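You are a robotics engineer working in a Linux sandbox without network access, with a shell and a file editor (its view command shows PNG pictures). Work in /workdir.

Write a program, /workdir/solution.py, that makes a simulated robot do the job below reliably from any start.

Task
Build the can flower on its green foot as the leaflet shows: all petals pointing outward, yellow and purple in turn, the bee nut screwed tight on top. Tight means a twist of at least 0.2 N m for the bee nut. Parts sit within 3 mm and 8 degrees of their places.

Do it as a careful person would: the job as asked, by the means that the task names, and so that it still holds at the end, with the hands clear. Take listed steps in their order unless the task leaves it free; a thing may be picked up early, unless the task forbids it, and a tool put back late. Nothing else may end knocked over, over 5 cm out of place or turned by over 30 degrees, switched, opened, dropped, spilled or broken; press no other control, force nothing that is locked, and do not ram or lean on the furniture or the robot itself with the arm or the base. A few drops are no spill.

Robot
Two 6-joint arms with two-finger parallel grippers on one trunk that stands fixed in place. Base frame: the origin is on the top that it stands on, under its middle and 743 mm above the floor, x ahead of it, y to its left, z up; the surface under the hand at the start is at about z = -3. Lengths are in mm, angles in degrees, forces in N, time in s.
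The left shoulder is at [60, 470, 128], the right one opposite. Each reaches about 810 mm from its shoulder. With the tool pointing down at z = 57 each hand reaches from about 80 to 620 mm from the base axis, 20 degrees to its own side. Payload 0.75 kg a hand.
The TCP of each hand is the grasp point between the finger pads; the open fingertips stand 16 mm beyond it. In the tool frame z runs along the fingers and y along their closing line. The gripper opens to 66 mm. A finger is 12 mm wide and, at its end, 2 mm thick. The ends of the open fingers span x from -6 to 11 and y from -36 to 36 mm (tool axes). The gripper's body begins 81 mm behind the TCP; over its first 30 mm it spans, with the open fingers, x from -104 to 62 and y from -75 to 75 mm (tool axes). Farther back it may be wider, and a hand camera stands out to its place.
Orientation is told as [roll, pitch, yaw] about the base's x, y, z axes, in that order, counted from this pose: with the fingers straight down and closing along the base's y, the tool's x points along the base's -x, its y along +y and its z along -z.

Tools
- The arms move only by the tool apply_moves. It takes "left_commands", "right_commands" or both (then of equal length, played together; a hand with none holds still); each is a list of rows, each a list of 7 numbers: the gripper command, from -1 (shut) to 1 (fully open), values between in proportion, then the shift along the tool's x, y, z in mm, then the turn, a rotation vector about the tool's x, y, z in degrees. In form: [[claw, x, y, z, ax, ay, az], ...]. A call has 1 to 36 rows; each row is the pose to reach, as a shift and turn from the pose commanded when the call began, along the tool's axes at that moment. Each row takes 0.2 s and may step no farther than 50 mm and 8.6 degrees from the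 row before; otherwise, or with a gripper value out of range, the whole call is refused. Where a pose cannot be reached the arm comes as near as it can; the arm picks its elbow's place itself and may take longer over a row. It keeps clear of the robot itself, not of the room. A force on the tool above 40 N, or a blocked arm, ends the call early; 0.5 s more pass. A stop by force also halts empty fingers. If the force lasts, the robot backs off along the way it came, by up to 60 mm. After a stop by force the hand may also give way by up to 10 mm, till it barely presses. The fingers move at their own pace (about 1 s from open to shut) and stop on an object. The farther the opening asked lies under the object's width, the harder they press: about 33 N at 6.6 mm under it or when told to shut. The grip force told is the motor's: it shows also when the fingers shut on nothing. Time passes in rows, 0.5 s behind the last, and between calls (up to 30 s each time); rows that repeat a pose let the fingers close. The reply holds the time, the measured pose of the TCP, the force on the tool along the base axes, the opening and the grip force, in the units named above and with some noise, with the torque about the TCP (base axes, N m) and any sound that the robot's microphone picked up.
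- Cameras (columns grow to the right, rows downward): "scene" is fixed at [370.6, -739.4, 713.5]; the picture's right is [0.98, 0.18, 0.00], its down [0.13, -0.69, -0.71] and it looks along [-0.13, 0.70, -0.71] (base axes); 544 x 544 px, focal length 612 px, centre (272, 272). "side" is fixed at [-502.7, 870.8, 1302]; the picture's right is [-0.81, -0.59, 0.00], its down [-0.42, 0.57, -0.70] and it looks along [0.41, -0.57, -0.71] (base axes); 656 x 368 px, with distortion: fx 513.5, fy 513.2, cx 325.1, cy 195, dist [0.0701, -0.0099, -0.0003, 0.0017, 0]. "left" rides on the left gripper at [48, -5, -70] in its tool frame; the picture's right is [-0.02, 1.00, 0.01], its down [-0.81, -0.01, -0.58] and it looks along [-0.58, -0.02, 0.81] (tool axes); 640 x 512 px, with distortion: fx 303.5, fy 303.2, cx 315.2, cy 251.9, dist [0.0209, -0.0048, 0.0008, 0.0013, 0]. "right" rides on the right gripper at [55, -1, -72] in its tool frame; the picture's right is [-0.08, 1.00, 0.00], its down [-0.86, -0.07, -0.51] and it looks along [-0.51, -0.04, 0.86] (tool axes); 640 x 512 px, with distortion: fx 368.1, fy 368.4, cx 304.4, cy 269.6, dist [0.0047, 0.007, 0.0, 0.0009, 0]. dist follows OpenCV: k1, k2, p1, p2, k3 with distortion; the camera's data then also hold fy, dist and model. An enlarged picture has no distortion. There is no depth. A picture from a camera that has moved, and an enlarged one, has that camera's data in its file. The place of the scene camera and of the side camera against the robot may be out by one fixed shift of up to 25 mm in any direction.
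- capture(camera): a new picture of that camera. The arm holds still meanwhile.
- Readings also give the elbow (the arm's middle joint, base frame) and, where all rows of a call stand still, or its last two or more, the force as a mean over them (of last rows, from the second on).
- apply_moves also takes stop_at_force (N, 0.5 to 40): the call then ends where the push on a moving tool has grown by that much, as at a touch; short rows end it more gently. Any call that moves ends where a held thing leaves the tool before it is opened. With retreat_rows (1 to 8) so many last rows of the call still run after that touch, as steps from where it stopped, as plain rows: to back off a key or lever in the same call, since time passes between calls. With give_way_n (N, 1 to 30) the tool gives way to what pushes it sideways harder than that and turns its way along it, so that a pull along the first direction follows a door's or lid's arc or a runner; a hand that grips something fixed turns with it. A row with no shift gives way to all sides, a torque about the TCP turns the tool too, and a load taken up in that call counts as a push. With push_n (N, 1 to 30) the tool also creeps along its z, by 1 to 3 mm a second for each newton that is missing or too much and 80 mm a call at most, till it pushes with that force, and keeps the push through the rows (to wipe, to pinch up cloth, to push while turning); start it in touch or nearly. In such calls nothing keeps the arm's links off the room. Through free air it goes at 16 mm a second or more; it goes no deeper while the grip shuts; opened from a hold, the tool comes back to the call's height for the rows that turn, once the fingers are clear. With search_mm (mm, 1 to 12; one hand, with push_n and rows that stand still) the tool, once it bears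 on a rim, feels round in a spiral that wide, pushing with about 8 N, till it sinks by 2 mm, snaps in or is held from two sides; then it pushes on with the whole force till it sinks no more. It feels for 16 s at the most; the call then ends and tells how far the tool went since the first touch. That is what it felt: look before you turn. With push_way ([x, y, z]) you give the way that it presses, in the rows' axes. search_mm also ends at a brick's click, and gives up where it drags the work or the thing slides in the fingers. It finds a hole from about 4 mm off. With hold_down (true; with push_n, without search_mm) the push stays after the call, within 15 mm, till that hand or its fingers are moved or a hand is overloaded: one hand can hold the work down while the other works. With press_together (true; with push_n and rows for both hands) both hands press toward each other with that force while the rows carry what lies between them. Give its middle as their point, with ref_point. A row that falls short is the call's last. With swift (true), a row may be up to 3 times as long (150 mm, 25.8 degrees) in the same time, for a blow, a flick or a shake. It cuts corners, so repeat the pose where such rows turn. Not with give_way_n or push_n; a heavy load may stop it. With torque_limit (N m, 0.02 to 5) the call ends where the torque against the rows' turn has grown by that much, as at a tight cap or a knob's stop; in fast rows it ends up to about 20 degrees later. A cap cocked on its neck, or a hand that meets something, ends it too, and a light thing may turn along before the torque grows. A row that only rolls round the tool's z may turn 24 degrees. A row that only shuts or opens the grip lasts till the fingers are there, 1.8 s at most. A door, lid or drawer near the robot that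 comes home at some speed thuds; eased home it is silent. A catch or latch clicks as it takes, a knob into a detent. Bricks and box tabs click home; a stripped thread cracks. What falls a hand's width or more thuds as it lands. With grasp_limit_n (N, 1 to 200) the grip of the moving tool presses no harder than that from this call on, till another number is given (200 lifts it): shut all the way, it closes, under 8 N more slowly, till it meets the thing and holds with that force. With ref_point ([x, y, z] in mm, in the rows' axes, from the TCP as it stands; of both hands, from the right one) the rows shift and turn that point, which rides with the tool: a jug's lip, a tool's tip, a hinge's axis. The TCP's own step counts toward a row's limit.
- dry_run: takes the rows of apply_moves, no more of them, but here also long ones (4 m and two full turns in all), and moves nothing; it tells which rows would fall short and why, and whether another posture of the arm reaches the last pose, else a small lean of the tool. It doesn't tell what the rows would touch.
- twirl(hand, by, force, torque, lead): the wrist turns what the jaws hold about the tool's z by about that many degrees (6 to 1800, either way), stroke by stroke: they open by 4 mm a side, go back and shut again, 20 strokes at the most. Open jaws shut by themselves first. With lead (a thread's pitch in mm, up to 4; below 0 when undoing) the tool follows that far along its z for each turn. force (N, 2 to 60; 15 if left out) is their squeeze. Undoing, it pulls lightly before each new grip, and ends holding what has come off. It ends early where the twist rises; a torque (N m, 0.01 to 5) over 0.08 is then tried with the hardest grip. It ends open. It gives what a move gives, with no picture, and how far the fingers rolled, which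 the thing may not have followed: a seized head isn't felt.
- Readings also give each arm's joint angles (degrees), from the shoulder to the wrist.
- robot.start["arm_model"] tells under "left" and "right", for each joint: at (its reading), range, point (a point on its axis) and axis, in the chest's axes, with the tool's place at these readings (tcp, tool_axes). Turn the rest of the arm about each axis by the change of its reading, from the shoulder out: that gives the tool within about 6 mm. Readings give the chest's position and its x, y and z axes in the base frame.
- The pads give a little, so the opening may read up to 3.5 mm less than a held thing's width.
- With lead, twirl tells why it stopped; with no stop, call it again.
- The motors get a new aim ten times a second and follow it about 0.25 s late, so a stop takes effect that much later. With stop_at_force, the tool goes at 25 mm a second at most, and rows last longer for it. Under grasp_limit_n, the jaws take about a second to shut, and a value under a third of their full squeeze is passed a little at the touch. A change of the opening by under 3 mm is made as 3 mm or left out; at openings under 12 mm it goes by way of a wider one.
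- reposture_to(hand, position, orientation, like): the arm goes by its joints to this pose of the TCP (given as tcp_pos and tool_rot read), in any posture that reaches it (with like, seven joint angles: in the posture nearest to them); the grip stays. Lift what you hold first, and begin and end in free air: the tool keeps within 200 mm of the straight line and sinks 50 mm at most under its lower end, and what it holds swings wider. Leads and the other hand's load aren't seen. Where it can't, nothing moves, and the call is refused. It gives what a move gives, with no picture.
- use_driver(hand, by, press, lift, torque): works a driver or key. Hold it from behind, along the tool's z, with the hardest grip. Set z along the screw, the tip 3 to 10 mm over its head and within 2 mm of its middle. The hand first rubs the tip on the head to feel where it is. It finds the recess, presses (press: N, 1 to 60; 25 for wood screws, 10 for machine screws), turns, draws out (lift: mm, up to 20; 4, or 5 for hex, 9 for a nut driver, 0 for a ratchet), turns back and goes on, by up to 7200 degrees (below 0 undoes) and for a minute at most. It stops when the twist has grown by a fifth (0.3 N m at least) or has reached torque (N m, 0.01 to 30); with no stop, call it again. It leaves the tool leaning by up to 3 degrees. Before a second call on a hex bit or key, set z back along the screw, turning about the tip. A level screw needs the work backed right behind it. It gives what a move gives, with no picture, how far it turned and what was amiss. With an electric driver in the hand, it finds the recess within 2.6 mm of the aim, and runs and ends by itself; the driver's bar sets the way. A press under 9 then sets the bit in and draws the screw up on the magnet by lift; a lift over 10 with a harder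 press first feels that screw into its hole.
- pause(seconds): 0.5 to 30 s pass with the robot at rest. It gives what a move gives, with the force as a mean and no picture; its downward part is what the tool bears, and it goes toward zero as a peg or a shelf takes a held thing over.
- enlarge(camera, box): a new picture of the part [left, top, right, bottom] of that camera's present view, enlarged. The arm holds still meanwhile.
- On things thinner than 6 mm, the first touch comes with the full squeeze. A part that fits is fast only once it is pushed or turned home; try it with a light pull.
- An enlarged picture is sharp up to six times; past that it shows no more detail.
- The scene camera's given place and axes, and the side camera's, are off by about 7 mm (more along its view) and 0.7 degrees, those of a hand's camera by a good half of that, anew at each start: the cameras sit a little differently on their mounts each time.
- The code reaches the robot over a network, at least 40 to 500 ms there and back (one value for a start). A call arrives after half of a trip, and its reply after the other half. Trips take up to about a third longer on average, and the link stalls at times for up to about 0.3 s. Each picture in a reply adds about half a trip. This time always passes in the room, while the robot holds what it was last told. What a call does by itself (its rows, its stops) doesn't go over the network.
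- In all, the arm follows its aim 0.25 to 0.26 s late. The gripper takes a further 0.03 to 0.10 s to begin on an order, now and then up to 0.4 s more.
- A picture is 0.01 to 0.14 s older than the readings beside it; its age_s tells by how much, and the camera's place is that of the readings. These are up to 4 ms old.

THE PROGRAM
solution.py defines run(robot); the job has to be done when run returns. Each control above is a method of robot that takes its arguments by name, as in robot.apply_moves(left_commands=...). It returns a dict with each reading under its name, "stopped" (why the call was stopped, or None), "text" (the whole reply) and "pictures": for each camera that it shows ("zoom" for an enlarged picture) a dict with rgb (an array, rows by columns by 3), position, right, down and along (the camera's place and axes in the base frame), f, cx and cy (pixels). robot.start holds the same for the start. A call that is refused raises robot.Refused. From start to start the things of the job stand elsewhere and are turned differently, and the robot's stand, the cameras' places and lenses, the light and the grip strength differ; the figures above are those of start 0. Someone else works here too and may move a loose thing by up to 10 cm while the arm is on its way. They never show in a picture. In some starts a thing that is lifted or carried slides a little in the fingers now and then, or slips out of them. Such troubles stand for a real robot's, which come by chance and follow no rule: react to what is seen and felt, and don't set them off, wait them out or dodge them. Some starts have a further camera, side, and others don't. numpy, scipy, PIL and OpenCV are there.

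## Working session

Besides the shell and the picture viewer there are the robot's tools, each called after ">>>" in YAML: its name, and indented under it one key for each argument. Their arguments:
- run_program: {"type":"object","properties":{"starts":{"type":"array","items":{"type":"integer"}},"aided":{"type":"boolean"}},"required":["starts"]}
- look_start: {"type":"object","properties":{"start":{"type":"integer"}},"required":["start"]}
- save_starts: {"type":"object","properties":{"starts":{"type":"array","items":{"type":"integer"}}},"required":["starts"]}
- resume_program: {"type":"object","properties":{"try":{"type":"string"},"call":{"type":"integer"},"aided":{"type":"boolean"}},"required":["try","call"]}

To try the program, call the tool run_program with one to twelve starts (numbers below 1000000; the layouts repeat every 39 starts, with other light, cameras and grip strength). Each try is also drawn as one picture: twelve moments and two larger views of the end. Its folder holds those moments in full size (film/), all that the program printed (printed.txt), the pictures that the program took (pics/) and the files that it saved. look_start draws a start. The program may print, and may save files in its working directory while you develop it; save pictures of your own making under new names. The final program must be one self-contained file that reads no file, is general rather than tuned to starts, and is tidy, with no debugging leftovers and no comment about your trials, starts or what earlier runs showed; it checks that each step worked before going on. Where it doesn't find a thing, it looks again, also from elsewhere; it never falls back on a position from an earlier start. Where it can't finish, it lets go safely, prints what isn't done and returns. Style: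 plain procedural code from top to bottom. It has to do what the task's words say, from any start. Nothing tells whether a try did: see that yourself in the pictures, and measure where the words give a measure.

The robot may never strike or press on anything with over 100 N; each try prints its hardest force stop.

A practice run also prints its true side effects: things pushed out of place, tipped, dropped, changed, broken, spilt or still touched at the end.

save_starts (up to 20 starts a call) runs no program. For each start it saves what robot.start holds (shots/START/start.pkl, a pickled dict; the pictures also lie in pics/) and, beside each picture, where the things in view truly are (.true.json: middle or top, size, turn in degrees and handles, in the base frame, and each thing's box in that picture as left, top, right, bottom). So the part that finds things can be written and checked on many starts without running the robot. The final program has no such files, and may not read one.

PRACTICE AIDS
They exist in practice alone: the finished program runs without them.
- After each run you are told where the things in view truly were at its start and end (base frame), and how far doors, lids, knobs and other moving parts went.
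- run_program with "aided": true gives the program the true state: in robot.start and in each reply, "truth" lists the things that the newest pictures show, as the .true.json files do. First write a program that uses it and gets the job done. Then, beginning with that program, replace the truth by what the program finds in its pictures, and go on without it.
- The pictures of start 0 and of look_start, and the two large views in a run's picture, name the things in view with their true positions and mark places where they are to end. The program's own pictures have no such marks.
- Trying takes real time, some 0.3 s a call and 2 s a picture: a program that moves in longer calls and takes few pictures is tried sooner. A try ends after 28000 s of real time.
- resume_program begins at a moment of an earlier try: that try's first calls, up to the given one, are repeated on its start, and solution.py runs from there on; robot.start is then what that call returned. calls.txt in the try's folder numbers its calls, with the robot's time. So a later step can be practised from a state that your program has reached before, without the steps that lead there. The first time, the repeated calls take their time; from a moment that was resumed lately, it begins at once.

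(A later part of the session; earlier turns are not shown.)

```bash
cd /workdir && cat src/30_space.py src/40_pictures.py src/50_fitting.py
```

```text
# ---------------------------------------------------------------- free space

FINGERTIP = np.array([3.6, 0.0, 16.5])
PARKED = np.array([-8.0, -28.0, 104.0, 0.0, 95.0, 0.0])


def finger_section(back):
    """Half the width, the inner face's setback and the thickness of a finger, this far behind its tip."""
    return min(5.1 + 0.35 * back, 29), 0.07 * back, min(2 + 0.42 * back, 24)


def hand_balls(hand, gap):
    """Balls (x, y, z, radius) that fill the hand, in its tool frame."""
    balls = []
    for back, side in itertools.product((1.2, 4, 7.5, 12.5, 19.5, 28.5, 40, 56, 76), (-1, 1)):
        half, setback, thickness = finger_section(back)
        for x in np.linspace(-1, 1, 3) * (half - thickness / 2):
            balls.append([FINGERTIP[0] + x, side * (gap / 2 + setback + thickness / 2), FINGERTIP[2] - back,
                          thickness / 2 + 0.03 * back])
    balls += [[x, y, -93, 21] for x in (-16, 12) for y in np.linspace(-62, 62, 6)]
    balls += [[*ARMS[hand]["mount"][:3, 3] - [0, 0, 9], 19], [35, 0, -102, 22], [-90, 0, -117, 44], [-52, 0, -120, 30]]
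    return np.array(balls + [[-8, 0, z, 42] for z in (-128, -165, -200)])


def load_balls(kind, grasp):
    """Balls on a part that is held with this grasp, in the tool frame."""
    skin = SHAPES[kind]["skin"][:, :3]
    _, sparse = np.unique(np.round(skin / 9), axis=0, return_index=True)
    return np.c_[moved(inv(grasp), skin[sparse]), np.full(len(sparse), 5.0)]


def arm_balls(hand, poses, gap, extra=None):
    """The middles (pose, ball, 3) and the radii of the balls that fill the hand and the forearm."""
    balls = hand_balls(hand, gap) if extra is None else np.vstack([hand_balls(hand, gap), extra])
    middles = np.einsum("kij,nj->kni", poses[:, :3, :3], balls[:, :3]) + poses[:, None, :3, 3]
    joints = inverse(hand, poses) * ARMS[hand]["signs"]
    elbow = Rotation.from_euler("ZY", joints[:, :2], degrees=True).apply(UPPER_ARM) + ARMS[hand]["shoulder"]
    wrist = poses[:, :3, 3] - HAND_LENGTH * poses[:, :3, 2]
    forearm = wrist[:, None] + np.linspace(0.2, 1, 5)[:, None] * (elbow - wrist)[:, None]
    return np.hstack([middles, forearm]), np.r_[balls[:, 3], np.full(5, 42.0)]


def robot_cloud():
    """Points on the robot's post and on the bases of its arms."""
    rings = [circle(55 if z < 95 else 28, z, 32) for z in range(5, 600, 12)]
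    for hand in HANDS:
        under = ARMS[hand]["shoulder"] * [1, 1, 0]
        rings += [circle(80 if z < 90 else 62, z, 44) + under for z in range(5, 175, 12)]
    return np.vstack(rings)


def part_cloud(part):
    return moved(part["pose"], SHAPES[part["kind"]]["skin"][:, :3])


def parts_that_are(*states, kind=None):
    return [part for part in WORLD["parts"] if part["state"] in states and kind in (None, part["kind"])]


def obstacles(left_out=None, added=()):
    """A search tree of points on all that stands on the table, with a part left out or more points added."""
    clouds = [part_cloud(part) for part in parts_that_are("loose", "built") if part is not left_out]
    return cKDTree(np.vstack([WORLD["fixed"], *clouds, *added]), balanced_tree=False)


def ball_room(middles, radii, tree, far):
    """How far each ball is from the table and the obstacles, counted no farther than far."""
    room = np.minimum(middles[..., 2] - WORLD["table"] - radii, far)
    for group in (radii < 8, (radii >= 8) & (radii < 25), radii >= 25):
        distances = tree.query(middles[:, group], distance_upper_bound=radii[group].max() + far)[0]
        room[:, group] = np.minimum(room[:, group], distances - radii[group])
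    return room


def clearances(hand, poses, tree):
    """For each tool pose, the least distance from the arm and its load to the table and the obstacles."""
    load = ARMS[hand]["load"]
    extra = load_balls(load["kind"], load["grasp"]) if load else None
    return ball_room(*arm_balls(hand, np.asarray(poses), coming_gap(hand), extra), tree, 24.0).min(1)


def ease(hand, poses, gap, tree):
    """For each tool pose, the room that the arm has, as a share of what it needs for close work."""
    middles, radii = arm_balls(hand, np.asarray(poses), gap)
    return (ball_room(middles, radii, tree, 12.0) / np.minimum(1.2 + 0.35 * radii, 6)).min(1)


def route_room(hand, stops, tree):
    """How much more room a route has than it needs; it needs less near its ends."""
    path = [stops[0]]
    for a, b in zip(stops, stops[1:]):
        path += list(np.linspace(a, b, 2 + int(np.abs((b - a) * [1, 1, 1, 0.5, 0.5, 0.3]).max() / 1.8))[1:])
    poses = np.array([pose_at(hand, joints) for joints in path])
    room = clearances(hand, poses, tree)
    needs = [min(room[end], 8) - 3 + 0.15 * norm(poses[:, :3, 3] - poses[end, :3, 3], axis=1) for end in (0, -1)]
    return (room - np.minimum(np.minimum(*needs), 18)).min()


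def raised(joints, rise, fold=0):
    return np.clip(joints + [0, -rise - fold, fold, 0, 0, 0], LOWEST, HIGHEST) if rise or fold else joints


def travel(hand, goal, rest=2):
    """Swings the arm to these joint readings, over or round what is in the way."""
    if goal is not PARKED and np.abs(read_joints(other(hand)) - PARKED)[:3].max() > 8:
        travel(other(hand), PARKED, rest=0)
    start, tree = read_joints(hand), obstacles()
    routes = [[start, goal]] + [[start, raised((start + goal) / 2, rise), goal] for rise in (4, 9, 15)]
    backed = [[joints_for(hand, pose_at(hand, end) @ shift(z=-back)) for end in (start, goal)] for back in (35, 80)]
    routes += [[start, first, raised((first + last) / 2, rise), last, goal] for first, last in backed for rise in (0, 9)
               if joint_room(np.array([first, last])).min() > 0 and np.abs([first - start, last - goal]).max() < 40]
    rises = sorted(itertools.product((0, 6, 13, 22), (0, 6, 13, 22), (0, 25)), key=sum)[1:]
    routes += [[start, raised(start, up, fold), raised(goal, down, fold), goal] for up, down, fold in rises]
    routes += [[start, raised(start, up), raised(start, 24, 25), raised(goal, 24, 25), raised(goal, down), goal]
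               for up, down in itertools.product((8, 20), repeat=2)]
    route = next((route for route in routes if route_room(hand, route, tree) >= 0), None)
    if route is None:
        route = max(routes, key=lambda route: route_room(hand, route, tree))
        if route_room(hand, route, tree) < -8:
            raise Setback("there is no free way")
    path = [joints for a, b in zip(route, route[1:]) if a is not b for joints in swing_path(hand, a, b)]
    _, way = follow(hand, path, rest, swift=True)
    if rest > 1:
        learn_friction(hand, goal, way)


# ---------------------------------------------------------------- pictures

HUES = {"purple": (255, 315, 0.2), "teal": (148, 192, 0.25), "green": (85, 148, 0.25), "yellow": (46, 75, 0.3),
        "brass": (33, 52, 0.45), "wood": (26, 46, 0.25), "orange": (8, 31, 0.55)}


def take_picture(hand, box=None):
    taken = call("enlarge", camera=hand, box=box or [0, 0, *ARMS[hand]["lens"]["size"].tolist()])["pictures"]["zoom"]
    return dict(lens_of(taken), hand=hand, joints=read_joints(hand), gap=finger_gap(hand),
                rgb=cv2.GaussianBlur(np.asarray(taken["rgb"], np.float32), (0, 0), 0.8))


def zoom_on(hand, points, margin):
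    """An enlarged picture that shows these points with a margin round them."""
    lens, local = ARMS[hand]["lens"], moved(inv(tool_pose(hand) @ ARMS[hand]["mount"]), points)
    size, spots = lens["size"], pixels(lens, local)
    pad = margin * lens["focal"] / max(local[:, 2].mean(), 50)
    low, high = np.clip(spots.min(0) - pad, 0, size), np.clip(spots.max(0) + pad, 0, size)
    half = size / 2 * np.clip(((high - low) / size).max(), 1 / 6, 1)
    middle = np.clip((low + high) / 2, half, size - half)
    return take_picture(hand, np.round(np.r_[middle - half, middle + half]).astype(int).tolist())


def camera_of(picture):
    return pose_at(picture["hand"], picture["joints"]) @ ARMS[picture["hand"]]["mount"]


def pixels(picture, local):
    return local[..., :2] / np.maximum(local[..., 2:], 5.0) * picture["focal"] + picture["centre"]


def inside(picture, spots, border=3):
    return ((spots >= border) & (spots < picture["size"] - 1 - border)).all(-1)


def on_level(picture, spots, height):
    """Where the rays of these pixels pass a height over the table."""
    camera = camera_of(picture)
    slopes = (np.atleast_2d(spots) - picture["centre"]) / picture["focal"]
    rays = np.c_[slopes, np.ones(len(slopes))] @ camera[:3, :3].T
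    return camera[:3, 3] + rays * (WORLD["table"] + height - camera[2, 3]) / np.minimum(rays[:, 2:], -0.05)


def values_at(image, spots):
    columns, rows = np.clip(np.round(spots), 0, np.array(image.shape[1::-1]) - 1).astype(int).T
    return image[rows, columns]


def grown(mask, reach):
    brush = cv2.getStructuringElement(cv2.MORPH_ELLIPSE, (2 * int(reach) + 1,) * 2)
    return cv2.dilate(mask.astype(np.uint8), brush) > 0


def patches(mask, least):
    """The connected patches of a mask that have at least so many pixels, the largest first."""
    _, labels, stats, _ = cv2.connectedComponentsWithStats(mask.astype(np.uint8), connectivity=4)
    return [labels == i for i in 1 + np.argsort(-stats[1:, 4]) if stats[i, 4] >= least]


def outline_of(mask):
    return cv2.convexHull(cv2.findNonZero(mask.astype(np.uint8)))[:, 0].astype(float)


def finger_solids(gap):
    """The corners of convex solids that cover the fingers, in the tool frame."""
    solids = []
    for side, backs in itertools.product((-1, 1), ((-0.4, 45), (45, 56, 68, 88))):
        corners = []
        for back in backs:
            half, setback, thickness = finger_section(back)
            half += 0.5 if back < 50 else 5
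            corners += [[FINGERTIP[0] + x, side * (gap / 2 + setback + y), FINGERTIP[2] - back]
                        for x in (-half, half) for y in (-0.4, thickness + 0.5)]
        solids.append(np.array(corners))
    return solids


def covered(picture, solids):
    """The pixels that these convex solids cover."""
    mask, back = np.zeros(picture["rgb"].shape[:2], np.uint8), inv(camera_of(picture))
    for corners in solids:
        cv2.fillConvexPoly(mask, cv2.convexHull(np.round(pixels(picture, moved(back, corners))).astype(np.int32)), 1)
    return mask > 0


def finger_mask(picture):
    tool = pose_at(picture["hand"], picture["joints"])
    return covered(picture, [moved(tool, corners) for corners in finger_solids(picture["gap"])])


def parts_mask(picture, parts):
    return covered(picture, [moved(part["pose"], corners) for part in parts for corners in SHAPES[part["kind"]]["corners"]])


def steepness(picture):
    """The change of colour from pixel to pixel, as a share of the brightness."""
    smooth = np.log(cv2.GaussianBlur(picture["rgb"], (0, 0), 0.8) + 25)
    return np.hypot(cv2.Sobel(smooth, -1, 1, 0), cv2.Sobel(smooth, -1, 0, 1)).max(2) / 8


def learn_cast(picture):
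    """Takes a camera's colour cast from the grey table."""
    rgb = picture["rgb"]
    plain = rgb[(steepness(picture) < 0.015) & (rgb.min(2) > 70) & (rgb.max(2) < 245) & (rgb.min(2) > 0.65 * rgb.max(2))]
    if len(plain) > 1000:
        ARMS[picture["hand"]]["casts"].append(np.median(plain / plain.mean(1, keepdims=True), axis=0))


def tones(picture):
    """Hue, saturation and brightness, with the colour cast taken out."""
    if "tones" not in picture:
        cast = np.median(ARMS[picture["hand"]]["casts"] or [np.ones(3)], axis=0)
        picture["tones"] = cv2.split(cv2.cvtColor(np.float32(picture["rgb"] / cast / 255), cv2.COLOR_RGB2HSV))
    return picture["tones"]


def colour_mask(picture, colour):
    hue, saturation, brightness = tones(picture)
    if colour == "white":
        return (saturation < 0.25) & (brightness > 0.25)
    low, high, least = HUES[colour]
    return (hue >= low) & (hue < high) & (saturation > least) & (saturation * brightness > 0.06)


def table_mask(picture):
    """The pixels of a wide picture that show bare table: large, smooth, grey patches."""
    _, saturation, brightness = tones(picture)
    plain = (saturation < 0.16) & (brightness > 0.17) & ~grown(steepness(picture) > 0.025, 1)
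    plain &= ~grown(finger_mask(picture), 6)
    return np.any([np.zeros_like(plain)] + patches(plain, (0.27 * picture["focal"]) ** 2), axis=0)


def spots_in(picture):
    """The outlines, on the table, of what may be parts in a wide picture."""
    table, fingers = table_mask(picture), grown(finger_mask(picture), 8)
    warm = colour_mask(picture, "wood") | colour_mask(picture, "orange") | colour_mask(picture, "brass")
    masks = [colour_mask(picture, colour) for colour in ("purple", "teal", "green", "yellow")]
    masks = [~grown(~grown(mask, 2), 2) for mask in masks + [warm]]
    if WORLD["surveyed"]:
        known = grown(parts_mask(picture, parts_that_are("loose", "built")), 4)
        table, masks = table | grown(known, 4), [mask & ~known for mask in masks]
    pale = grown(~grown(table | fingers | (tones(picture)[1] > 0.3), 6), 6)
    spots = []
    for mask in [~table, pale] + masks:
        for patch in patches(mask, 25):
            away, outline = cv2.distanceTransform(np.uint8(~patch), cv2.DIST_L2, 3), outline_of(patch)
            bare = max(table[(away > 4) & (away < reach)].sum() / (away < reach)[away > 4].sum() for reach in (10, 28))
            if bare > 0.22 and not fingers[patch].any() and inside(picture, outline).all():
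                points = on_level(picture, outline, 8)
                if 3.5 < spread(points) < 80:
                    spots.append(points)
    return sorted(spots, key=spread, reverse=True)


def spread(points):
    return norm(points - points.mean(0), axis=1).max()


# ---------------------------------------------------------------- finding a part's pose in a picture

GOOD_FIT = 0.55


def facing_edges(shape, eye):
    """Which edge samples show from this place in the part's frame, unless something is in front."""
    edges = shape["edges"]
    first, second = (np.einsum("ij,ij->i", eye - edges[:, :3], edges[:, i:i + 3]) > 0 for i in (6, 9))
    return np.flatnonzero(np.where(edges[:, 12] < 0, first & second, (first != second) | (first & (edges[:, 12] > 0))))


def behind(points, eye, planes, margin=0.0):
    """Which points a convex solid hides from the eye."""
    slope = (eye - points) @ planes[:, :3].T
    crossing = (margin - points @ planes[:, :3].T - planes[:, 3]) / np.where(slope == 0, 1e-9, slope)
    return np.where(slope < 0, crossing, 0).max(1, initial=0) < np.where(slope >= 0, crossing, 1).min(1, initial=1)


def hand_screens(hand, gap, part=None):
    """What the hand and its load put in the camera's way, as (pose, planes) in the tool frame."""
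    screens, load = [(np.eye(4), planes_of(corners)) for corners in finger_solids(gap)], ARMS[hand]["load"]
    if load and load is not part:
        screens += [(inv(load["grasp"]), planes) for planes in SHAPES[load["kind"]]["planes"]]
    return screens


def part_screens(place, part=None):
    return [(near["pose"], planes) for near in parts_that_are("loose", "built")
            if near is not part and norm((middle_of(near) - place)[:2]) < 100
            for planes in SHAPES[near["kind"]]["planes"]]


def screens_in(picture, place, part=None):
    tool = pose_at(picture["hand"], picture["joints"])
    return [(tool @ pose, planes) for pose, planes in hand_screens(picture["hand"], picture["gap"], part)] + \
        part_screens(place, part)


def unscreened(points, eye, screens, margin=0.3):
    free = np.ones(len(points), bool)
    for pose, planes in screens:
        back = inv(pose)
        free[free] = ~behind(moved(back, points[free]), moved(back, eye), planes, margin)
    return free


def middle_of(part):
    return moved(part["pose"], SHAPES[part["kind"]]["middle"])


def seen_edges(picture, kind, pose, screens):
    """The edge samples that the picture shows, and their share of those that face the camera."""
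    shape, camera = SHAPES[kind], camera_of(picture)
    eye = moved(inv(pose), camera[:3, 3])
    chosen = facing_edges(shape, eye)
    for piece, planes in enumerate(shape["planes"]):
        chosen = chosen[(shape["edges piece"][chosen] == piece) | ~behind(shape["edges"][chosen, :3], eye, planes, -0.05)]
    points = moved(pose, shape["edges"][chosen, :3])
    shown = inside(picture, pixels(picture, moved(inv(camera), points))) & unscreened(points, camera[:3, 3], screens)
    return shape["edges"][chosen[shown]], shown.sum() / max(len(shown), 1)


def drawn_edges(picture, local, edges):
    """The pixels of edge samples, and the edges' normals in the picture."""
    spots = pixels(picture, moved(local, edges[:, :3]))
    ways = unit(pixels(picture, moved(local, edges[:, :3] + 0.1 * edges[:, 3:6])) - spots)
    return spots, ways[:, ::-1] * [-1, 1]


def contrasts(picture, spots, normals, reach):
    """The strength of an edge of the right direction at each offset along the normals."""
    step = max(0.5, reach / 20)
    offsets = np.arange(-int(reach / step) - 2, int(reach / step) + 3) * step
    grid = spots[:, None] + normals[:, None] * offsets[:, None]
    left, middle, right = (cv2.remap(picture["rgb"], np.float32(grid + side * normals[:, None, ::-1] * [-1.5, 1.5]),
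                                     None, cv2.INTER_LINEAR, borderMode=cv2.BORDER_REPLICATE) for side in (-1, 0, 1))
    mean = (left + middle + right) / 3
    across = norm(mean[:, 2:] - mean[:, :-2], axis=2) / min(2 * step, 3)
    return offsets[1:-1], np.maximum(across - norm(left - right, axis=2)[:, 1:-1] / 3, 0)


def nearest_edges(picture, spots, normals, reach):
    """How far along each normal the picture's edge lies, and whether there is one."""
    offsets, strength = contrasts(picture, spots, normals, reach)
    before, at, after = strength[:, :-2], strength[:, 1:-1], strength[:, 2:]
    peaks = at * (at >= before) * (at > after) * (at > 1.5)
    best = np.arange(len(spots)), (np.sqrt(peaks) * np.exp(-1.2 * (offsets[1:-1] / reach) ** 2)).argmax(1)
    fine = 0.5 * (before - after)[best] / np.minimum((before - 2 * at + after)[best], -1e-6)
    return offsets[1:-1][best[1]] + np.clip(fine, -1, 1) * (offsets[1] - offsets[0]), peaks[best] > 0


def edge_slopes(picture, local, edges, normals):
    """How many pixels each edge moves for a shift or a turn in the part's own frame."""
    points = moved(local, edges[:, :3])
    pull = np.c_[normals, -(normals * points[:, :2]).sum(1) / points[:, 2]] * picture["focal"] / points[:, 2:]
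    pull = pull @ local[:3, :3]
    return np.c_[pull, np.radians(np.cross(edges[:, :3], pull))]


def slide_onto_edges(picture, local, edges, reach, depth):
    """Shifts a pose in the camera's frame to where most of its edges meet edges of the picture."""
    spots, normals = drawn_edges(picture, local, edges)
    ray = moved(local, edges[:, :3]).mean(0)
    per_mm = picture["focal"] / ray[2]
    steps = np.linspace(-reach, reach, 2 * int(min(reach * per_mm / 1.5, 12)) + 3)
    shifts = np.array(list(itertools.product(steps, steps, np.linspace(-depth, depth, 5))))
    shifts = shifts * [1, 1, 0] + shifts[:, 2:] * unit(ray)
    travels = shifts @ local[:3, :3] @ edge_slopes(picture, local, edges, normals)[:, :3].T
    offsets, strength = contrasts(picture, spots, normals, np.abs(travels).max())
    strength = cv2.GaussianBlur(strength / (strength + 8), (3, 1), 0.6)
    cells = np.round((travels - offsets[0]) / (offsets[1] - offsets[0])).astype(int)
    return shift(*shifts[strength[np.arange(len(edges)), cells].sum(1).argmax()]) @ local


def fit_pose(picture, kind, pose, screens=(), reach=2.0, slack=(8.0, 8.0)):
    """Fits a part's edges to the picture. Slack tells how many mm and degrees the given pose may be off."""
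    camera = camera_of(picture)
    prior = local = inv(camera) @ pose
    stiffness = np.diag(np.repeat(slack, 6 // len(slack)) ** -2.0)
    per_mm = picture["focal"] / max(moved(local, SHAPES[kind]["middle"])[2], 40)
    widest = max(3.0, per_mm * min(reach, SHAPES[kind]["radius"] / 20))
    for turn_number, window in enumerate([*np.geomspace(widest, 2.5, 7), 2.5, 2.5]):
        if turn_number % 4 == 0:
            edges, shown = seen_edges(picture, kind, camera @ local, screens)
            if len(edges) < 20:
                return dict(kind=kind, pose=pose, score=0.0, shown=0.0)
        if turn_number == 0:
            local = slide_onto_edges(picture, local, edges[::1 + len(edges) // 160], reach, slack[0] / 2)
        spots, normals = drawn_edges(picture, local, edges)
        gaps, found = nearest_edges(picture, spots, normals, window)
        slopes, step = edge_slopes(picture, local, edges, normals), np.zeros(6)
        for width in window / np.array([1, 2, 3.5]):
            weights = found / (1 + ((gaps - slopes @ step) / width) ** 2) ** 2 * 1200 / len(edges) / window ** 2
            knowledge = slopes.T @ (slopes * weights[:, None])
            step = np.linalg.solve(knowledge + stiffness, slopes.T @ (weights * gaps) + stiffness @ six_of(inv(local) @ prior))
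        local = local @ nudge(step)
    score = np.mean(found & (np.abs(gaps - slopes @ step) < max(0.8, 0.1 * per_mm)))
    return dict(kind=kind, pose=camera @ local, local=local, score=score, shown=shown, hand=picture["hand"],
                joints=picture["joints"], scale=WORLD["scale"], doubt=inv(knowledge + stiffness))


def paint_share(picture, sighting, colour):
    """The share of a part's painted surface that shows this colour, glare left out."""
    shape, local = SHAPES[sighting["kind"]], sighting["local"]
    skin, eye = shape["skin"][shape["painted"]], inv(local)[:3, 3]
    skin = skin[np.einsum("ij,ij->i", unit(eye - skin[:, :3]), skin[:, 3:]) > 0.3]
    spots = pixels(picture, moved(local, skin[:, :3]))
    spots = spots[inside(picture, spots) & ~values_at(finger_mask(picture), spots)]
    right = values_at(colour_mask(picture, colour), spots)
    glare = ~right & (values_at(picture["rgb"], spots).max(1, initial=0) > 205) & (values_at(tones(picture)[1], spots) < 0.3)
    return right.sum() / (3 + np.sum(~glare))


def turned_rests(kind, rests):
    """The given poses, each turned about the vertical in fine steps."""
    period, step = SHAPES[kind]["period"], min(20.0, 300 / SHAPES[kind]["radius"])
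    return [turn("z", angle) @ rest for rest in rests
            for angle in np.arange(0, max(period, 1) if abs(rest[2, 2]) > 0.9999 else 360, step)]


def likely_poses(picture, kind, patch, place, rests, count):
    """The best of the given ways to lie near a place, by coarse edges and by a patch of the part's colour."""
    shape, camera = SHAPES[kind], camera_of(picture)
    back = inv(camera)
    cell = max(0.5, shape["radius"] / 42)
    shrink = min(1.0, moved(back, place)[2] / picture["focal"] / cell)
    small = dict(focal=picture["focal"] * shrink, centre=(picture["centre"] + 0.5) * shrink - 0.5)
    corner = pixels(small, moved(back, place)) - 64
    small["centre"] = small["centre"] - corner
    rgb, paint = (cv2.warpAffine(cv2.resize(image, None, fx=shrink, fy=shrink, interpolation=cv2.INTER_AREA),
                                 np.c_[np.eye(2), -corner], (128, 128), borderMode=cv2.BORDER_REPLICATE)
                  for image in (picture["rgb"], np.float32(patch)))
    slope = (cv2.Sobel(rgb, -1, 1, 0) + 1j * cv2.Sobel(rgb, -1, 0, 1)) / 8
    grain = (slope ** 2).sum(2) / ((np.abs(slope) ** 2).sum(2) + 60)
    waves = np.fft.fftfreq(128) ** 2
    grain, paint = np.fft.fft2(grain) * np.exp(-16 * (waves + waves[:, None])), np.fft.fft2(paint)
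    skin, ranked = shape["skin"][shape["painted"]], []
    for rest in rests:
        local = back @ shift(*(place - moved(rest, shape["middle"]))[:2], WORLD["table"]) @ rest
        eye = inv(local)[:3, 3]
        spots, normals = drawn_edges(small, local, shape["edges"][facing_edges(shape, eye)])
        facing = np.maximum(np.einsum("ij,ij->i", unit(eye - skin[:, :3]), skin[:, 3:]), 0)
        match = 0
        for seen, where, weights in ((grain, spots, (normals @ [1, 1j]) ** 2 / len(spots)),
                                     (paint, pixels(small, moved(local, skin[:, :3])), 0.3 * facing / facing.sum())):
            pattern = np.zeros((128, 128), np.complex64)
            np.add.at(pattern, tuple(np.round(where[:, ::-1]).astype(int).T % 128), weights)
            match = match + seen * np.fft.fft2(pattern).conj()
        match = np.fft.ifft2(match).real
        way = wrap(np.array(np.unravel_index(match.argmax(), match.shape))[::-1], 128)
        middle = moved(camera @ local, shape["middle"])
        target = on_level(picture, pixels(picture, moved(back, middle)) + way / shrink, middle[2] - WORLD["table"])[0]
        ranked.append((match.max(), shift(*target - middle) @ camera @ local))
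    chosen = []
    for _, pose in sorted(ranked, key=lambda entry: -entry[0]):
        if len(chosen) < count and all(np.trace(pose[:3, :3].T @ taken[:3, :3]) < 2.94 for taken in chosen):
            chosen.append(pose)
    return chosen


def best_fit(picture, kind, colour, poses, part=None, **options):
    """The best fit from these poses, if it is good and the part has its colour."""
    screens, best = screens_in(picture, poses[0][:3, 3], part), None
    for pose in poses:
        sighting = fit_pose(picture, kind, pose, screens, **options)
        if 0.33 < sighting["score"]:
            again = fit_pose(picture, kind, sighting["pose"], screens, **dict(options, reach=1.2))
            sighting = again if again["score"] > sighting["score"] - 0.03 else sighting
        if sighting["score"] > (best["score"] if best else GOOD_FIT) and paint_share(picture, sighting, colour) > 0.35:
            best = dict(sighting, colour=colour)
            if best["score"] > 0.85:
                break
    return best


def ways_to_lie(kind, thorough):
    """The poses in which a part is looked for: the common ones, or the rare ones and any slant."""
    rests = SHAPES[kind]["rests"]
    if not thorough:
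        return turned_rests(kind, rests.values() if "petal" in kind else [rests["upright"]])
    slants = [turn("y", pitch) @ turn("x", roll) for pitch in (-40, -12, 15) for roll in range(15, 360, 30)]
    if "petal" not in kind:
        slants = [*list(rests.values())[1:], turn("x", 20)]
    return turned_rests(kind, [shift(z=-moved(pose, SHAPES[kind]["hull"])[:, 2].min()) @ pose for pose in slants])
```

```bash
cd /workdir && cat src/55_map.py src/60_survey.py src/65_looking.py
```

```text
# ---------------------------------------------------------------- a map of what else stands on the table

CELL = 5.0
GRID = np.stack(np.meshgrid(np.arange(-30, 760, CELL), np.arange(-640, 820, CELL), indexing="ij"), -1)
LEVELS = (0, 7, 13, 20, 28, 38, 50, 65)
RACK_HEIGHT, CLUTTER_HEIGHT, BOARD_HEIGHT, BOARD_SLOPE = 13, 80.0, 285.0, 1.9


def rack_mask(picture):
    """The pixels of the low wooden racks."""
    mask = np.zeros(picture["rgb"].shape[:2], np.uint8)
    for patch in patches(colour_mask(picture, "wood"), 400):
        outline = outline_of(patch)
        width, length = sorted(cv2.minAreaRect(np.float32(on_level(picture, outline, RACK_HEIGHT)[:, :2]))[1])
        if width < 45 and length > 2.2 * width + 10:
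            cv2.fillConvexPoly(mask, outline.astype(np.int32), 1)
    return grown(mask, 6)


def on_grid(picture, mask, level):
    """Which cells of the map, at this height, a mask of the picture covers."""
    points = np.dstack([GRID, np.full(GRID.shape[:2], WORLD["table"] + level)])
    spots = pixels(picture, moved(inv(camera_of(picture)), points))
    cells = inside(picture, spots)
    cells[cells] = values_at(mask, spots[cells])
    return cells


def map_table(pictures):
    """Maps how high things may stand: no higher than where a wide picture looks through to the table."""
    heights = np.full(GRID.shape[:2], CLUTTER_HEIGHT)
    views, hidden = np.zeros((2, *heights.shape))
    for picture in pictures:
        bare, racks = grown(table_mask(picture), 2), rack_mask(picture)
        parts, fingers = grown(parts_mask(picture, WORLD["parts"]), 9), grown(finger_mask(picture), 8)
        views += on_grid(picture, ~parts & ~fingers, 0)
        hidden += on_grid(picture, ~parts & ~fingers & ~bare, 0)
        for level in LEVELS:
            clear = on_grid(picture, (bare | parts | racks & (level >= RACK_HEIGHT)) & ~fingers, level)
            heights[clear & (heights > level)] = level
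    solid = grown(~grown(hidden <= 0.7 * views, 1), 1)
    heights[solid] = np.maximum(heights[solid], RACK_HEIGHT)
    off_plate = np.min([norm(GRID, axis=2) - 50] + [np.abs(GRID - ARMS[hand]["shoulder"][:2]).max(2) - 105
                                                    for hand in HANDS], axis=0)
    heights[(off_plate < 0) | (off_plate < 28) & (heights > RACK_HEIGHT)] = RACK_HEIGHT
    boards = grown(~grown(~grown(hidden > 0.45 * views, 2), 9), 7) & (GRID[..., 0] > 430)
    for board in patches(boards, 1):
        if GRID[board][:, 0].max() > 660:
            front = cv2.erode(np.where(board, GRID[..., 0], 1e3).min(0, keepdims=True), np.ones((1, 11)))
            heights[board] = np.minimum(BOARD_SLOPE * (GRID[..., 0] - front) + 20, BOARD_HEIGHT)[board]
    WORLD.update(heights=heights, fixed=np.vstack([robot_cloud(), height_cloud(heights)]))


def height_cloud(heights):
    """Points on the tops and the walls of what is mapped."""
    rims = cv2.erode(heights, np.ones((3, 3)))
    clouds = [np.c_[GRID[heights > 0], heights[heights > 0]]]
    for level in np.arange(5, BOARD_HEIGHT, 7):
        walls = (rims < level) & (level < heights)
        clouds.append(np.c_[GRID[walls], np.full(walls.sum(), level)])
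    return np.vstack(clouds) + UP * WORLD["table"]


# ---------------------------------------------------------------- looking over the table, and calibrating

SURVEY = np.array([[75, -40, 130, -5, 35, -160], [65, 10, 65, -30, 80, -150], [60, -15, 95, -25, 110, -85],
                   [45, 30, 35, 25, 105, 130], [30, -10, 105, 10, 40, 120], [-25, -40, 120, 35, 115, 45],
                   [20, -5, 90, -40, 95, -65], [15, -40, 120, -30, 65, -155]], float)
PATCH_AREAS = {"foot": (2500, 11000), "bead": (130, 650), "leaves": (200, 2300), "large disc": (2200, 7500),
               "small disc": (1600, 5500), "large petal": (35, 2600), "small petal": (35, 1800),
               "dome": (250, 1000), "bee": (50, 1000)}


def same_part(a, b, reach):
    if (a["kind"], a["colour"]) != (b["kind"], b["colour"]) or norm(middle_of(a) - middle_of(b)) > reach:
        return False
    return norm(six_of(inv(a["pose"]) @ twisted_like(b["kind"], b["pose"], a["pose"]))[3:]) < 22


def twisted_like(kind, pose, model):
    """Of the poses that look the same as this one, the one that is turned most like the model."""
    relative, period = pose[:3, :3].T @ model[:3, :3], SHAPES[kind]["period"]
    twist = np.degrees(np.arctan2(relative[1, 0] - relative[0, 1], relative[0, 0] + relative[1, 1]))
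    return pose @ turn("z", twist - wrap(twist, period) if period else twist)


def leeway(hand):
    """How far off, in mm, this hand's camera may still place a thing."""
    views = {sighting["joints"].round().tobytes() for sighting in WORLD["sightings"] if sighting["hand"] == hand}
    return (50, 40, 22, 12)[min(len(views), 3)]


def refind(picture, part):
    """Looks for a known part at or near its place."""
    kind, colour, rest = part["kind"], part["colour"], shift(z=-WORLD["table"]) @ part["pose"]
    twists = (0,) if not SHAPES[kind]["period"] else (0, -5, 5)
    poses = likely_poses(picture, kind, colour_mask(picture, colour), middle_of(part),
                         [turn("z", twist) @ rest for twist in twists], 1)
    sighting = best_fit(picture, kind, colour, poses + [part["pose"]], part)
    return sighting if sighting and same_part(part, sighting, max(15, leeway(picture["hand"]))) else None


def recognise(picture, kind, colour, patch, thorough, part=None):
    place = on_level(picture, outline_of(patch), 10).mean(0)
    poses = likely_poses(picture, kind, patch, place, ways_to_lie(kind, thorough), 8 if thorough else 4)
    doubt = leeway(picture["hand"])
    sighting = best_fit(picture, kind, colour, poses, part, slack=(doubt * 0.7, 10.0))
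    return sighting if sighting and sighting["shown"] > 0.55 and abs(lowest_point(sighting) - 5) < doubt else None


def lowest_point(part):
    return moved(part["pose"], SHAPES[part["kind"]]["hull"])[:, 2].min() - WORLD["table"]


def parts_in(picture, outline, thorough=False):
    """Sightings of the parts within an outline on the table."""
    region, place = covered(picture, [outline]), outline.mean(0)
    per_mm = picture["focal"] / moved(inv(camera_of(picture)), place)[2]
    known = parts_that_are("loose", "built")
    found = [refind(picture, part) for part in known
             if part["state"] == "loose" and norm((middle_of(part) - place)[:2]) < spread(outline) + 10]
    found = [sighting for sighting in found if sighting]
    for kind, colour in wanted() if WORLD["surveyed"] else KIT:
        free = ~grown(parts_mask(picture, found + known * WORLD["surveyed"]), 5)
        if kind == "spacer":
            places = patches(region & free, 250 * per_mm ** 2)[:1] if not found else []
        else:
            least, most = np.array(PATCH_AREAS[kind]) * per_mm ** 2
            places = [patch for patch in patches(~grown(~grown(colour_mask(picture, colour), 3), 3) & free, least)
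                      if patch.sum() < most and region[patch].mean() > 0.4][:2]
        for patch in places:
            sighting = recognise(picture, kind, colour, patch, False)
            sighting = sighting or thorough and recognise(picture, kind, colour, patch, True)
            if sighting and all(norm(middle_of(sighting) - middle_of(earlier)) > 8 for earlier in found):
                found.append(sighting)
    return found


def wanted():
    """The kinds and colours of which parts are still missing."""
    have = [(part["kind"], part["colour"]) for part in WORLD["parts"] if part["state"] != "lost"]
    return [sort for sort, count in KIT.items() if have.count(sort) < count]


def sighted_pose(sighting, scale=None):
    local = sighting["local"]
    return camera_of(sighting) @ frame(local[:3, :3], local[:3, 3] * (scale or WORLD["scale"]) / sighting["scale"])


def group_sightings():
    """Makes a part of each group of sightings that agree."""
    WORLD["parts"] = []
    for sighting in sorted(WORLD["sightings"], key=lambda sighting: -sighting["score"]):
        sighting["pose"] = sighted_pose(sighting)
        near = [part for part in WORLD["parts"] if same_part(
            part, sighting, 8 + max(leeway(sighting["hand"]), leeway(part["sightings"][0]["hand"])))]
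        if near:
            min(near, key=lambda part: norm(middle_of(part) - middle_of(sighting)))["sightings"].append(sighting)
        else:
            WORLD["parts"].append(new_part(sighting))


def new_part(sighting):
    return dict(kind=sighting["kind"], colour=sighting["colour"], pose=sighting["pose"], state="loose",
                sightings=[sighting], failed=[], setbacks=0, **{"set aside": 0})


def resting_errors(kind, pose, table):
    """How far a part that stands upright is from standing level on the table, in units of what is usual."""
    rest = SHAPES[kind]["rests"]["on its tab" if kind == "small petal" else "upright"]
    if angle_between(pose[2, :3], rest[2, :3]) > 12:
        return np.zeros(3)
    usual = [1.0, 1.5, 0.5] if "petal" in kind else [0.1, 0.1, 0.2]
    return np.r_[np.degrees(pose[2, :2] - rest[2, :2]), pose[2, 3] - rest[2, 3] - table] / usual


def sighting_weights(sighting):
    local, radius = sighting["local"], SHAPES[sighting["kind"]]["radius"]
    ray = local[:3, 3] @ local[:3, :3] * (0.001 + 0.06 / radius)
    floor = np.diag([0.2, 0.2, 0.2, 0.2, 0.2, 0.15 if SHAPES[sighting["kind"]]["period"] else 1000]) ** 2
    floor[:3, :3] += np.outer(ray, ray)
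    return np.linalg.cholesky(inv(sighting["doubt"] + floor)).T


def fingertip_shape():
    """The edges round the tips of the open fingers, in the tool frame."""
    edges = []
    for side in (-1, 1):
        rim = FINGERTIP + [0, side * FULL_GAP / 2, 0] + np.array(
            [[-7.5, 0.56 * side, -8], [-5.1, 0, 0], [5.1, 0, 0], [8.05, 0.56 * side, -8]])
        edges += [edge_samples(np.linspace(a, b, 12)[2:-2], unit(b - a), UP, -UP, True) for a, b in zip(rim, rim[1:])]
    return dict(edges=np.vstack(edges), planes=[], middle=FINGERTIP, radius=35.0)


def sight_fingers(picture):
    """Finds how a camera sits on its hand from where it sees the open fingertips."""
    arm = ARMS[picture["hand"]]
    for depth in (-8, 0, 8):
        sighting = dict(pose=camera_of(picture) @ shift(z=depth) @ inv(arm["told_mount"]))
        for reach in (9, 1):
            sighting = fit_pose(picture, "fingertips", sighting["pose"], reach=reach, slack=(6.0, 0.01))
        if sighting["score"] > max(arm["finger_score"], 0.7):
            arm.update(finger_score=sighting["score"], sighted_mount=inv(sighting["local"]))


def apply_calibration(values):
    for hand, (offsets, slip) in zip(HANDS, values[:24].reshape(2, 2, 6)):
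        ARMS[hand].update(offsets=offsets, mount=nudge(slip) @ ARMS[hand]["sighted_mount"])
    WORLD["table"] = values[24]


def calibration_errors(values, changes):
    """For each part, how far its sightings are from its pose, and its pose from resting on the table."""
    apply_calibration(values)
    errors = []
    for part, change in zip(WORLD["parts"], changes):
        pose = part["pose"] @ nudge(change)
        rows = [np.r_[resting_errors(part["kind"], pose, values[24]), 0, 0, 0]]
        for sighting in part["sightings"]:
            seen = sighted_pose(sighting, values[25] / 100)
            rows.append(sighting["weights"] @ six_of(inv(seen) @ twisted_like(part["kind"], pose, seen)))
        errors += rows
    return np.array(errors)


def calibrate(rounds=2):
    """Solves for the joints' offsets, the cameras' mounts, the table's height, the parts' size and their poses."""
    usual = np.r_[np.zeros(24), -4, 96.5]
    slips = [0.15 if ARMS[hand]["finger_score"] else 4.0 for hand in HANDS]
    spreads = np.r_[np.ravel([[2, 1, 1, 4, 2, 4, slip, slip, slip, 0.4, 0.4, 0.4] for slip in slips]), 6, 3]
    values = WORLD.get("calibration", usual)
    group_sightings()
    parts = WORLD["parts"]
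    owners = np.repeat(range(len(parts)), [1 + len(part["sightings"]) for part in parts])
    still = np.zeros((len(parts), 6))
    for tolerance in np.geomspace(40, 3, rounds) if parts else ():
        errors = calibration_errors(values, still)
        slopes = np.zeros((len(errors), 6, 26 + still.size))
        for i, step in enumerate(np.eye(26) / 100):
            slopes[:, :, i] = (calibration_errors(values + step, still) - errors) * 100
        for i, step in enumerate(np.eye(6) / 100):
            slopes[range(len(errors)), :, 26 + 6 * owners + i] = (calibration_errors(values, still + step) - errors) * 100
        stiffness = np.r_[spreads, np.full(still.size, 100)] ** -2.0
        step = np.zeros(len(stiffness))
        for width in np.geomspace(5 * tolerance, 3, 4):
            weights = 1 / np.hypot(1, norm(errors + slopes @ step, axis=1) / width)
            rows, rest = (slopes * weights[:, None, None]).reshape(-1, len(step)), (errors * weights[:, None]).ravel()
            step = np.linalg.solve(rows.T @ rows + np.diag(stiffness),
                                   stiffness * np.r_[usual - values, still.ravel()] - rows.T @ rest)
        values = values + step[:26]
        for part, change in zip(parts, step[26:].reshape(-1, 6)):
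            part["pose"] = part["pose"] @ nudge(change)
    WORLD["calibration"] = values
    apply_calibration(values)
    build_shapes(values[25] / 100)


def known_at(outline):
    """The known part that fills this outline, if there is one."""
    for part in parts_that_are("loose", "built"):
        if cKDTree(part_cloud(part)[:, :2]).query(outline[:, :2])[0].max() < (6 if WORLD["surveyed"] else 22):
            return part
    return None


def look_round(hand, thorough=False):
    """Takes a wide picture and a close one of each thing in it that is new or helps to calibrate."""
    wide = take_picture(hand)
    learn_cast(wide)
    outlines = []
    for outline in spots_in(wide):
        if all(norm(outline.mean(0) - earlier.mean(0)) > 0.75 * spread(earlier) for earlier in outlines):
            outlines.append(outline)
    eye = camera_of(wide)[:3, 3]
    outlines = [(outline, known_at(outline)) for outline in outlines if norm(outline.mean(0) - eye) < 560]
    new = [outline for outline, part in outlines if not part
           and (thorough or sum(norm(outline.mean(0) - place) < 15 for place in WORLD["blanks"]) < 2)]
    known = sorted(((outline, part) for outline, part in outlines if part and not WORLD["surveyed"]),
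                   key=lambda pair: 12 * len(pair[1]["sightings"]) - min(SHAPES[pair[1]["kind"]]["radius"], 45))
    sightings = []
    for outline in new + [outline for outline, _ in known[:5]]:
        found = parts_in(zoom_on(hand, outline, 14 if spread(outline) > 14 else 45), outline, thorough)
        sightings += [sighting for sighting in found if not any(same_part(sighting, seen, 8) for seen in sightings)]
        if not found:
            WORLD["blanks"].append(outline.mean(0))
    return wide, sightings


def survey():
    """Looks over the table with both hands, finds the parts and calibrates the arms on them."""
    views = []
    for hand, joints in itertools.product(HANDS, SURVEY):
        travel(hand, joints)
        wide, sightings = look_round(hand)
        views.append(wide)
        sight_fingers(wide)
        WORLD["sightings"] += [dict(sighting, weights=sighting_weights(sighting)) for sighting in sightings]
        if sightings:
            calibrate()
    calibrate(rounds=3)
    ranked = sorted(WORLD["parts"], key=lambda part: -sum(sighting["score"] ** 2 for sighting in part["sightings"]))
    ranked = [part for part in ranked if -6 < lowest_point(part) < 25]
    WORLD["parts"] = [part for sort, count in KIT.items()
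                      for part in [part for part in ranked if sort == (part["kind"], part["colour"])][:count]]
    WORLD["surveyed"] = True
    map_table(views)


def begin(robot):
    set_up_arms(robot)
    WORLD.update(table=-4.0, parts=[], sightings=[], blanks=[], fixed=robot_cloud(), surveyed=False)
    build_shapes(0.965)
    SHAPES["fingertips"] = fingertip_shape()
    for hand in HANDS:
        start = read_joints(hand)
        drawn_in = np.r_[start[0], PARKED[1:]]
        follow(hand, swing_path(hand, start, drawn_in) + swing_path(hand, drawn_in, PARKED), swift=True)


# ---------------------------------------------------------------- looking at known parts, and for missing ones

LOOKING_GAP = 44.0


def best_views(hand, poses, costs, points, part=None):
    """Joint readings for up to three of the tool poses that are free, cheap and show the points well."""
    poses, mount, lens = np.array(poses), ARMS[hand]["mount"], ARMS[hand]["lens"]
    joints = joints_for(hand, poses)
    free = np.flatnonzero(joint_room(joints) > 2)
    if len(free):
        free = free[clearances(hand, poses[free], obstacles()) > 9]
    own, others = hand_screens(hand, coming_gap(hand)), part_screens(points.mean(0), part)
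    ranked, views = [], []
    for i in sorted(free, key=lambda i: costs[i]):
        if len(ranked) > 24 and costs[i] > sorted(ranked)[8][0]:
            break
        camera = poses[i] @ mount
        shown = points[inside(lens, pixels(lens, moved(inv(camera), points)), 14)]
        shown = shown[unscreened(moved(inv(poses[i]), shown), mount[:3, 3], own, 2.0)]
        ranked.append((costs[i] + 1 - unscreened(shown, camera[:3, 3], others).sum() / len(points), i))
    for _, i in sorted(ranked):
        if all(norm(poses[i, :3, 3] - poses[taken, :3, 3]) > 45 for taken in views):
            views.append(i)
    return list(joints[views[:3]])


def close_views(hand, near, part, points=None):
    """Views of a part from close by, with the tool turned nearly as it is in a given pose."""
    if points is None:
        skin = SHAPES[part["kind"]]["skin"]
        points = moved(part["pose"], skin[::1 + len(skin) // 50, :3])
    steps = np.array(list(itertools.product(range(-75, 26, 25), range(-140, 141, 35), (25, 45, 75, 110), (0, 18))))
    poses = [near @ turn("y", -tilt) @ shift(x, y, -back) for x, y, back, tilt in steps]
    views = best_views(hand, poses, norm(steps * [1.2, 1.2, 1, 3], axis=1) / 420, points, part)
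    if not views:
        raise Setback(f"the {part['kind']} cannot be seen from there")
    return views


def overviews(hand, place):
    """Two views of the table round a place, from different sides."""
    place = np.r_[place[:2], WORLD["table"]]
    points = place + np.vstack([circle(radius, 0, 12) for radius in (25, 70, 115)])
    away = bearing(place - ARMS[hand]["shoulder"])
    steps = np.array(list(itertools.product((12, 30, 48), range(0, 360, 45), (240, 310))))
    views = []
    for side in (-50, 50):
        poses = [shift(*place) @ turn("z", away + side) @ turn("y", 180 - tilt) @ turn("z", roll) @ shift(z=-distance)
                 @ turn("x", -10) @ inv(ARMS[hand]["mount"]) for tilt, roll, distance in steps]
        views += best_views(hand, poses, steps[:, 0] / 150, points)[:1]
    return views


def take_in(sighting):
    """Books a sighting: of a known part, or of one that is missing."""
    for part in parts_that_are("loose"):
        if same_part(part, sighting, 12):
            part["pose"] = levelled(part["kind"], sighting["pose"])
            return
    if (sighting["kind"], sighting["colour"]) in wanted():
        lost = [part for part in parts_that_are("lost", kind=sighting["kind"]) if part["colour"] == sighting["colour"]]
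        if not lost:
            WORLD["parts"].append(new_part(sighting))
        (lost or WORLD["parts"])[-1].update(state="loose", pose=levelled(sighting["kind"], sighting["pose"]))


def levelled(kind, pose):
    """A round part that is seen nearly upright stands upright."""
    return aligned(pose, UP) if "petal" not in kind and pose[2, 2] > 0.995 else pose


def search(kind):
    """Looks for the missing parts of a kind: where they were last seen, then all over the table."""
    looks = []
    for part in parts_that_are("lost", kind=kind):
        place = middle_of(part)
        hands = sorted(HANDS, key=lambda hand: norm(tool_pose(hand)[:3, 3] - place))
        looks += [(hand, joints) for hand in hands for joints in overviews(hand, place)]
    for change in ([0, -4, 0, 0, 0, 0], [12, -4, 0, 0, 0, 40], [-12, -4, 0, 0, 0, -40]):
        looks += [(hand, np.clip(joints + change, LOWEST, HIGHEST)) for hand, joints in itertools.product(HANDS, SURVEY)]
    for number, (hand, joints) in enumerate(looks):
        if all(sort[0] != kind for sort in wanted()):
            break
        if clearances(hand, [pose_at(hand, joints)], obstacles())[0] > 9:
            travel(hand, joints)
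            if ARMS[hand]["gap"] < FULL_GAP:
                set_gap(hand, FULL_GAP)
            for sighting in look_round(hand, thorough=number > 0)[1]:
                take_in(sighting)
    return all(sort[0] != kind for sort in wanted())


def look_at(hand, part, margin=9.0):
    """Measures a part anew from where the hand is. A loose one may have shifted a little or fallen over."""
    kind, colour = part["kind"], part["colour"]
    picture = zoom_on(hand, moved(part["pose"], SHAPES[kind]["hull"]), margin)
    sighting = best_fit(picture, kind, colour, [part["pose"]], part, reach=3.0, slack=(3.0, 3.0))
    if not sighting or sighting["score"] < 0.72:
        rivals = [sighting, refind(picture, part)]
        if part["state"] == "loose":
            free = ~parts_mask(picture, [near for near in parts_that_are("loose", "built") if near is not part])
            paint = patches(colour_mask(picture, colour) & free & grown(parts_mask(picture, [part]), 40), 200)
            rivals += [recognise(picture, kind, colour, patch, False, part) for patch in paint[:1]]
        sighting = max(filter(None, rivals), key=lambda rival: rival["score"], default=None)
    if not sighting or sighting["shown"] < 0.2:
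        return False
    part["pose"] = twisted_like(kind, sighting["pose"], part["pose"])
    if kind == "foot":
        ray = part["pose"][:3, 3] - camera_of(picture)[:3, 3]
        part["pose"] = shift(*ray * (WORLD["table"] - part["pose"][2, 3]) / ray[2]) @ part["pose"]
    if part["state"] == "loose" or kind not in PETAL_OF:
        part["pose"] = levelled(kind, part["pose"])
    return True


def go_and_look(hand, near, part, points=None):
    for joints in close_views(hand, near, part, points):
        travel(hand, joints)
        if look_at(hand, part):
            return True
    return False


def look_in_hand(hand):
    """Measures how the part lies between the fingers."""
    part, tool = ARMS[hand]["load"], tool_pose(hand)
    kind, pose = part["kind"], tool @ inv(part["grasp"])
    picture = zoom_on(hand, moved(pose, SHAPES[kind]["hull"]), 6.0)
    sighting = best_fit(picture, kind, part["colour"], [pose], part, reach=2.5, slack=(2.0, 4.0))
    if not sighting or sighting["score"] < 0.75:
        tip = tool @ shift(*FINGERTIP)
        poses = [tip @ turn(axis, angle) @ inv(tip) @ pose
                 for axis, angles in (("y", (0, -7, 7, -14, 14, -22, 22, -32, 32)), ("x", (-8, 8)), ("z", (-8, 8)))
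                 for angle in angles]
        rivals = [sighting, best_fit(picture, kind, part["colour"], poses, part, reach=5.0, slack=(4.0, 8.0))]
        sighting = max(filter(None, rivals), key=lambda rival: rival["score"], default=None)
    if sighting:
        part["grasp"] = inv(twisted_like(kind, sighting["pose"], pose)) @ pose_at(hand, picture["joints"])
    return bool(sighting)
```

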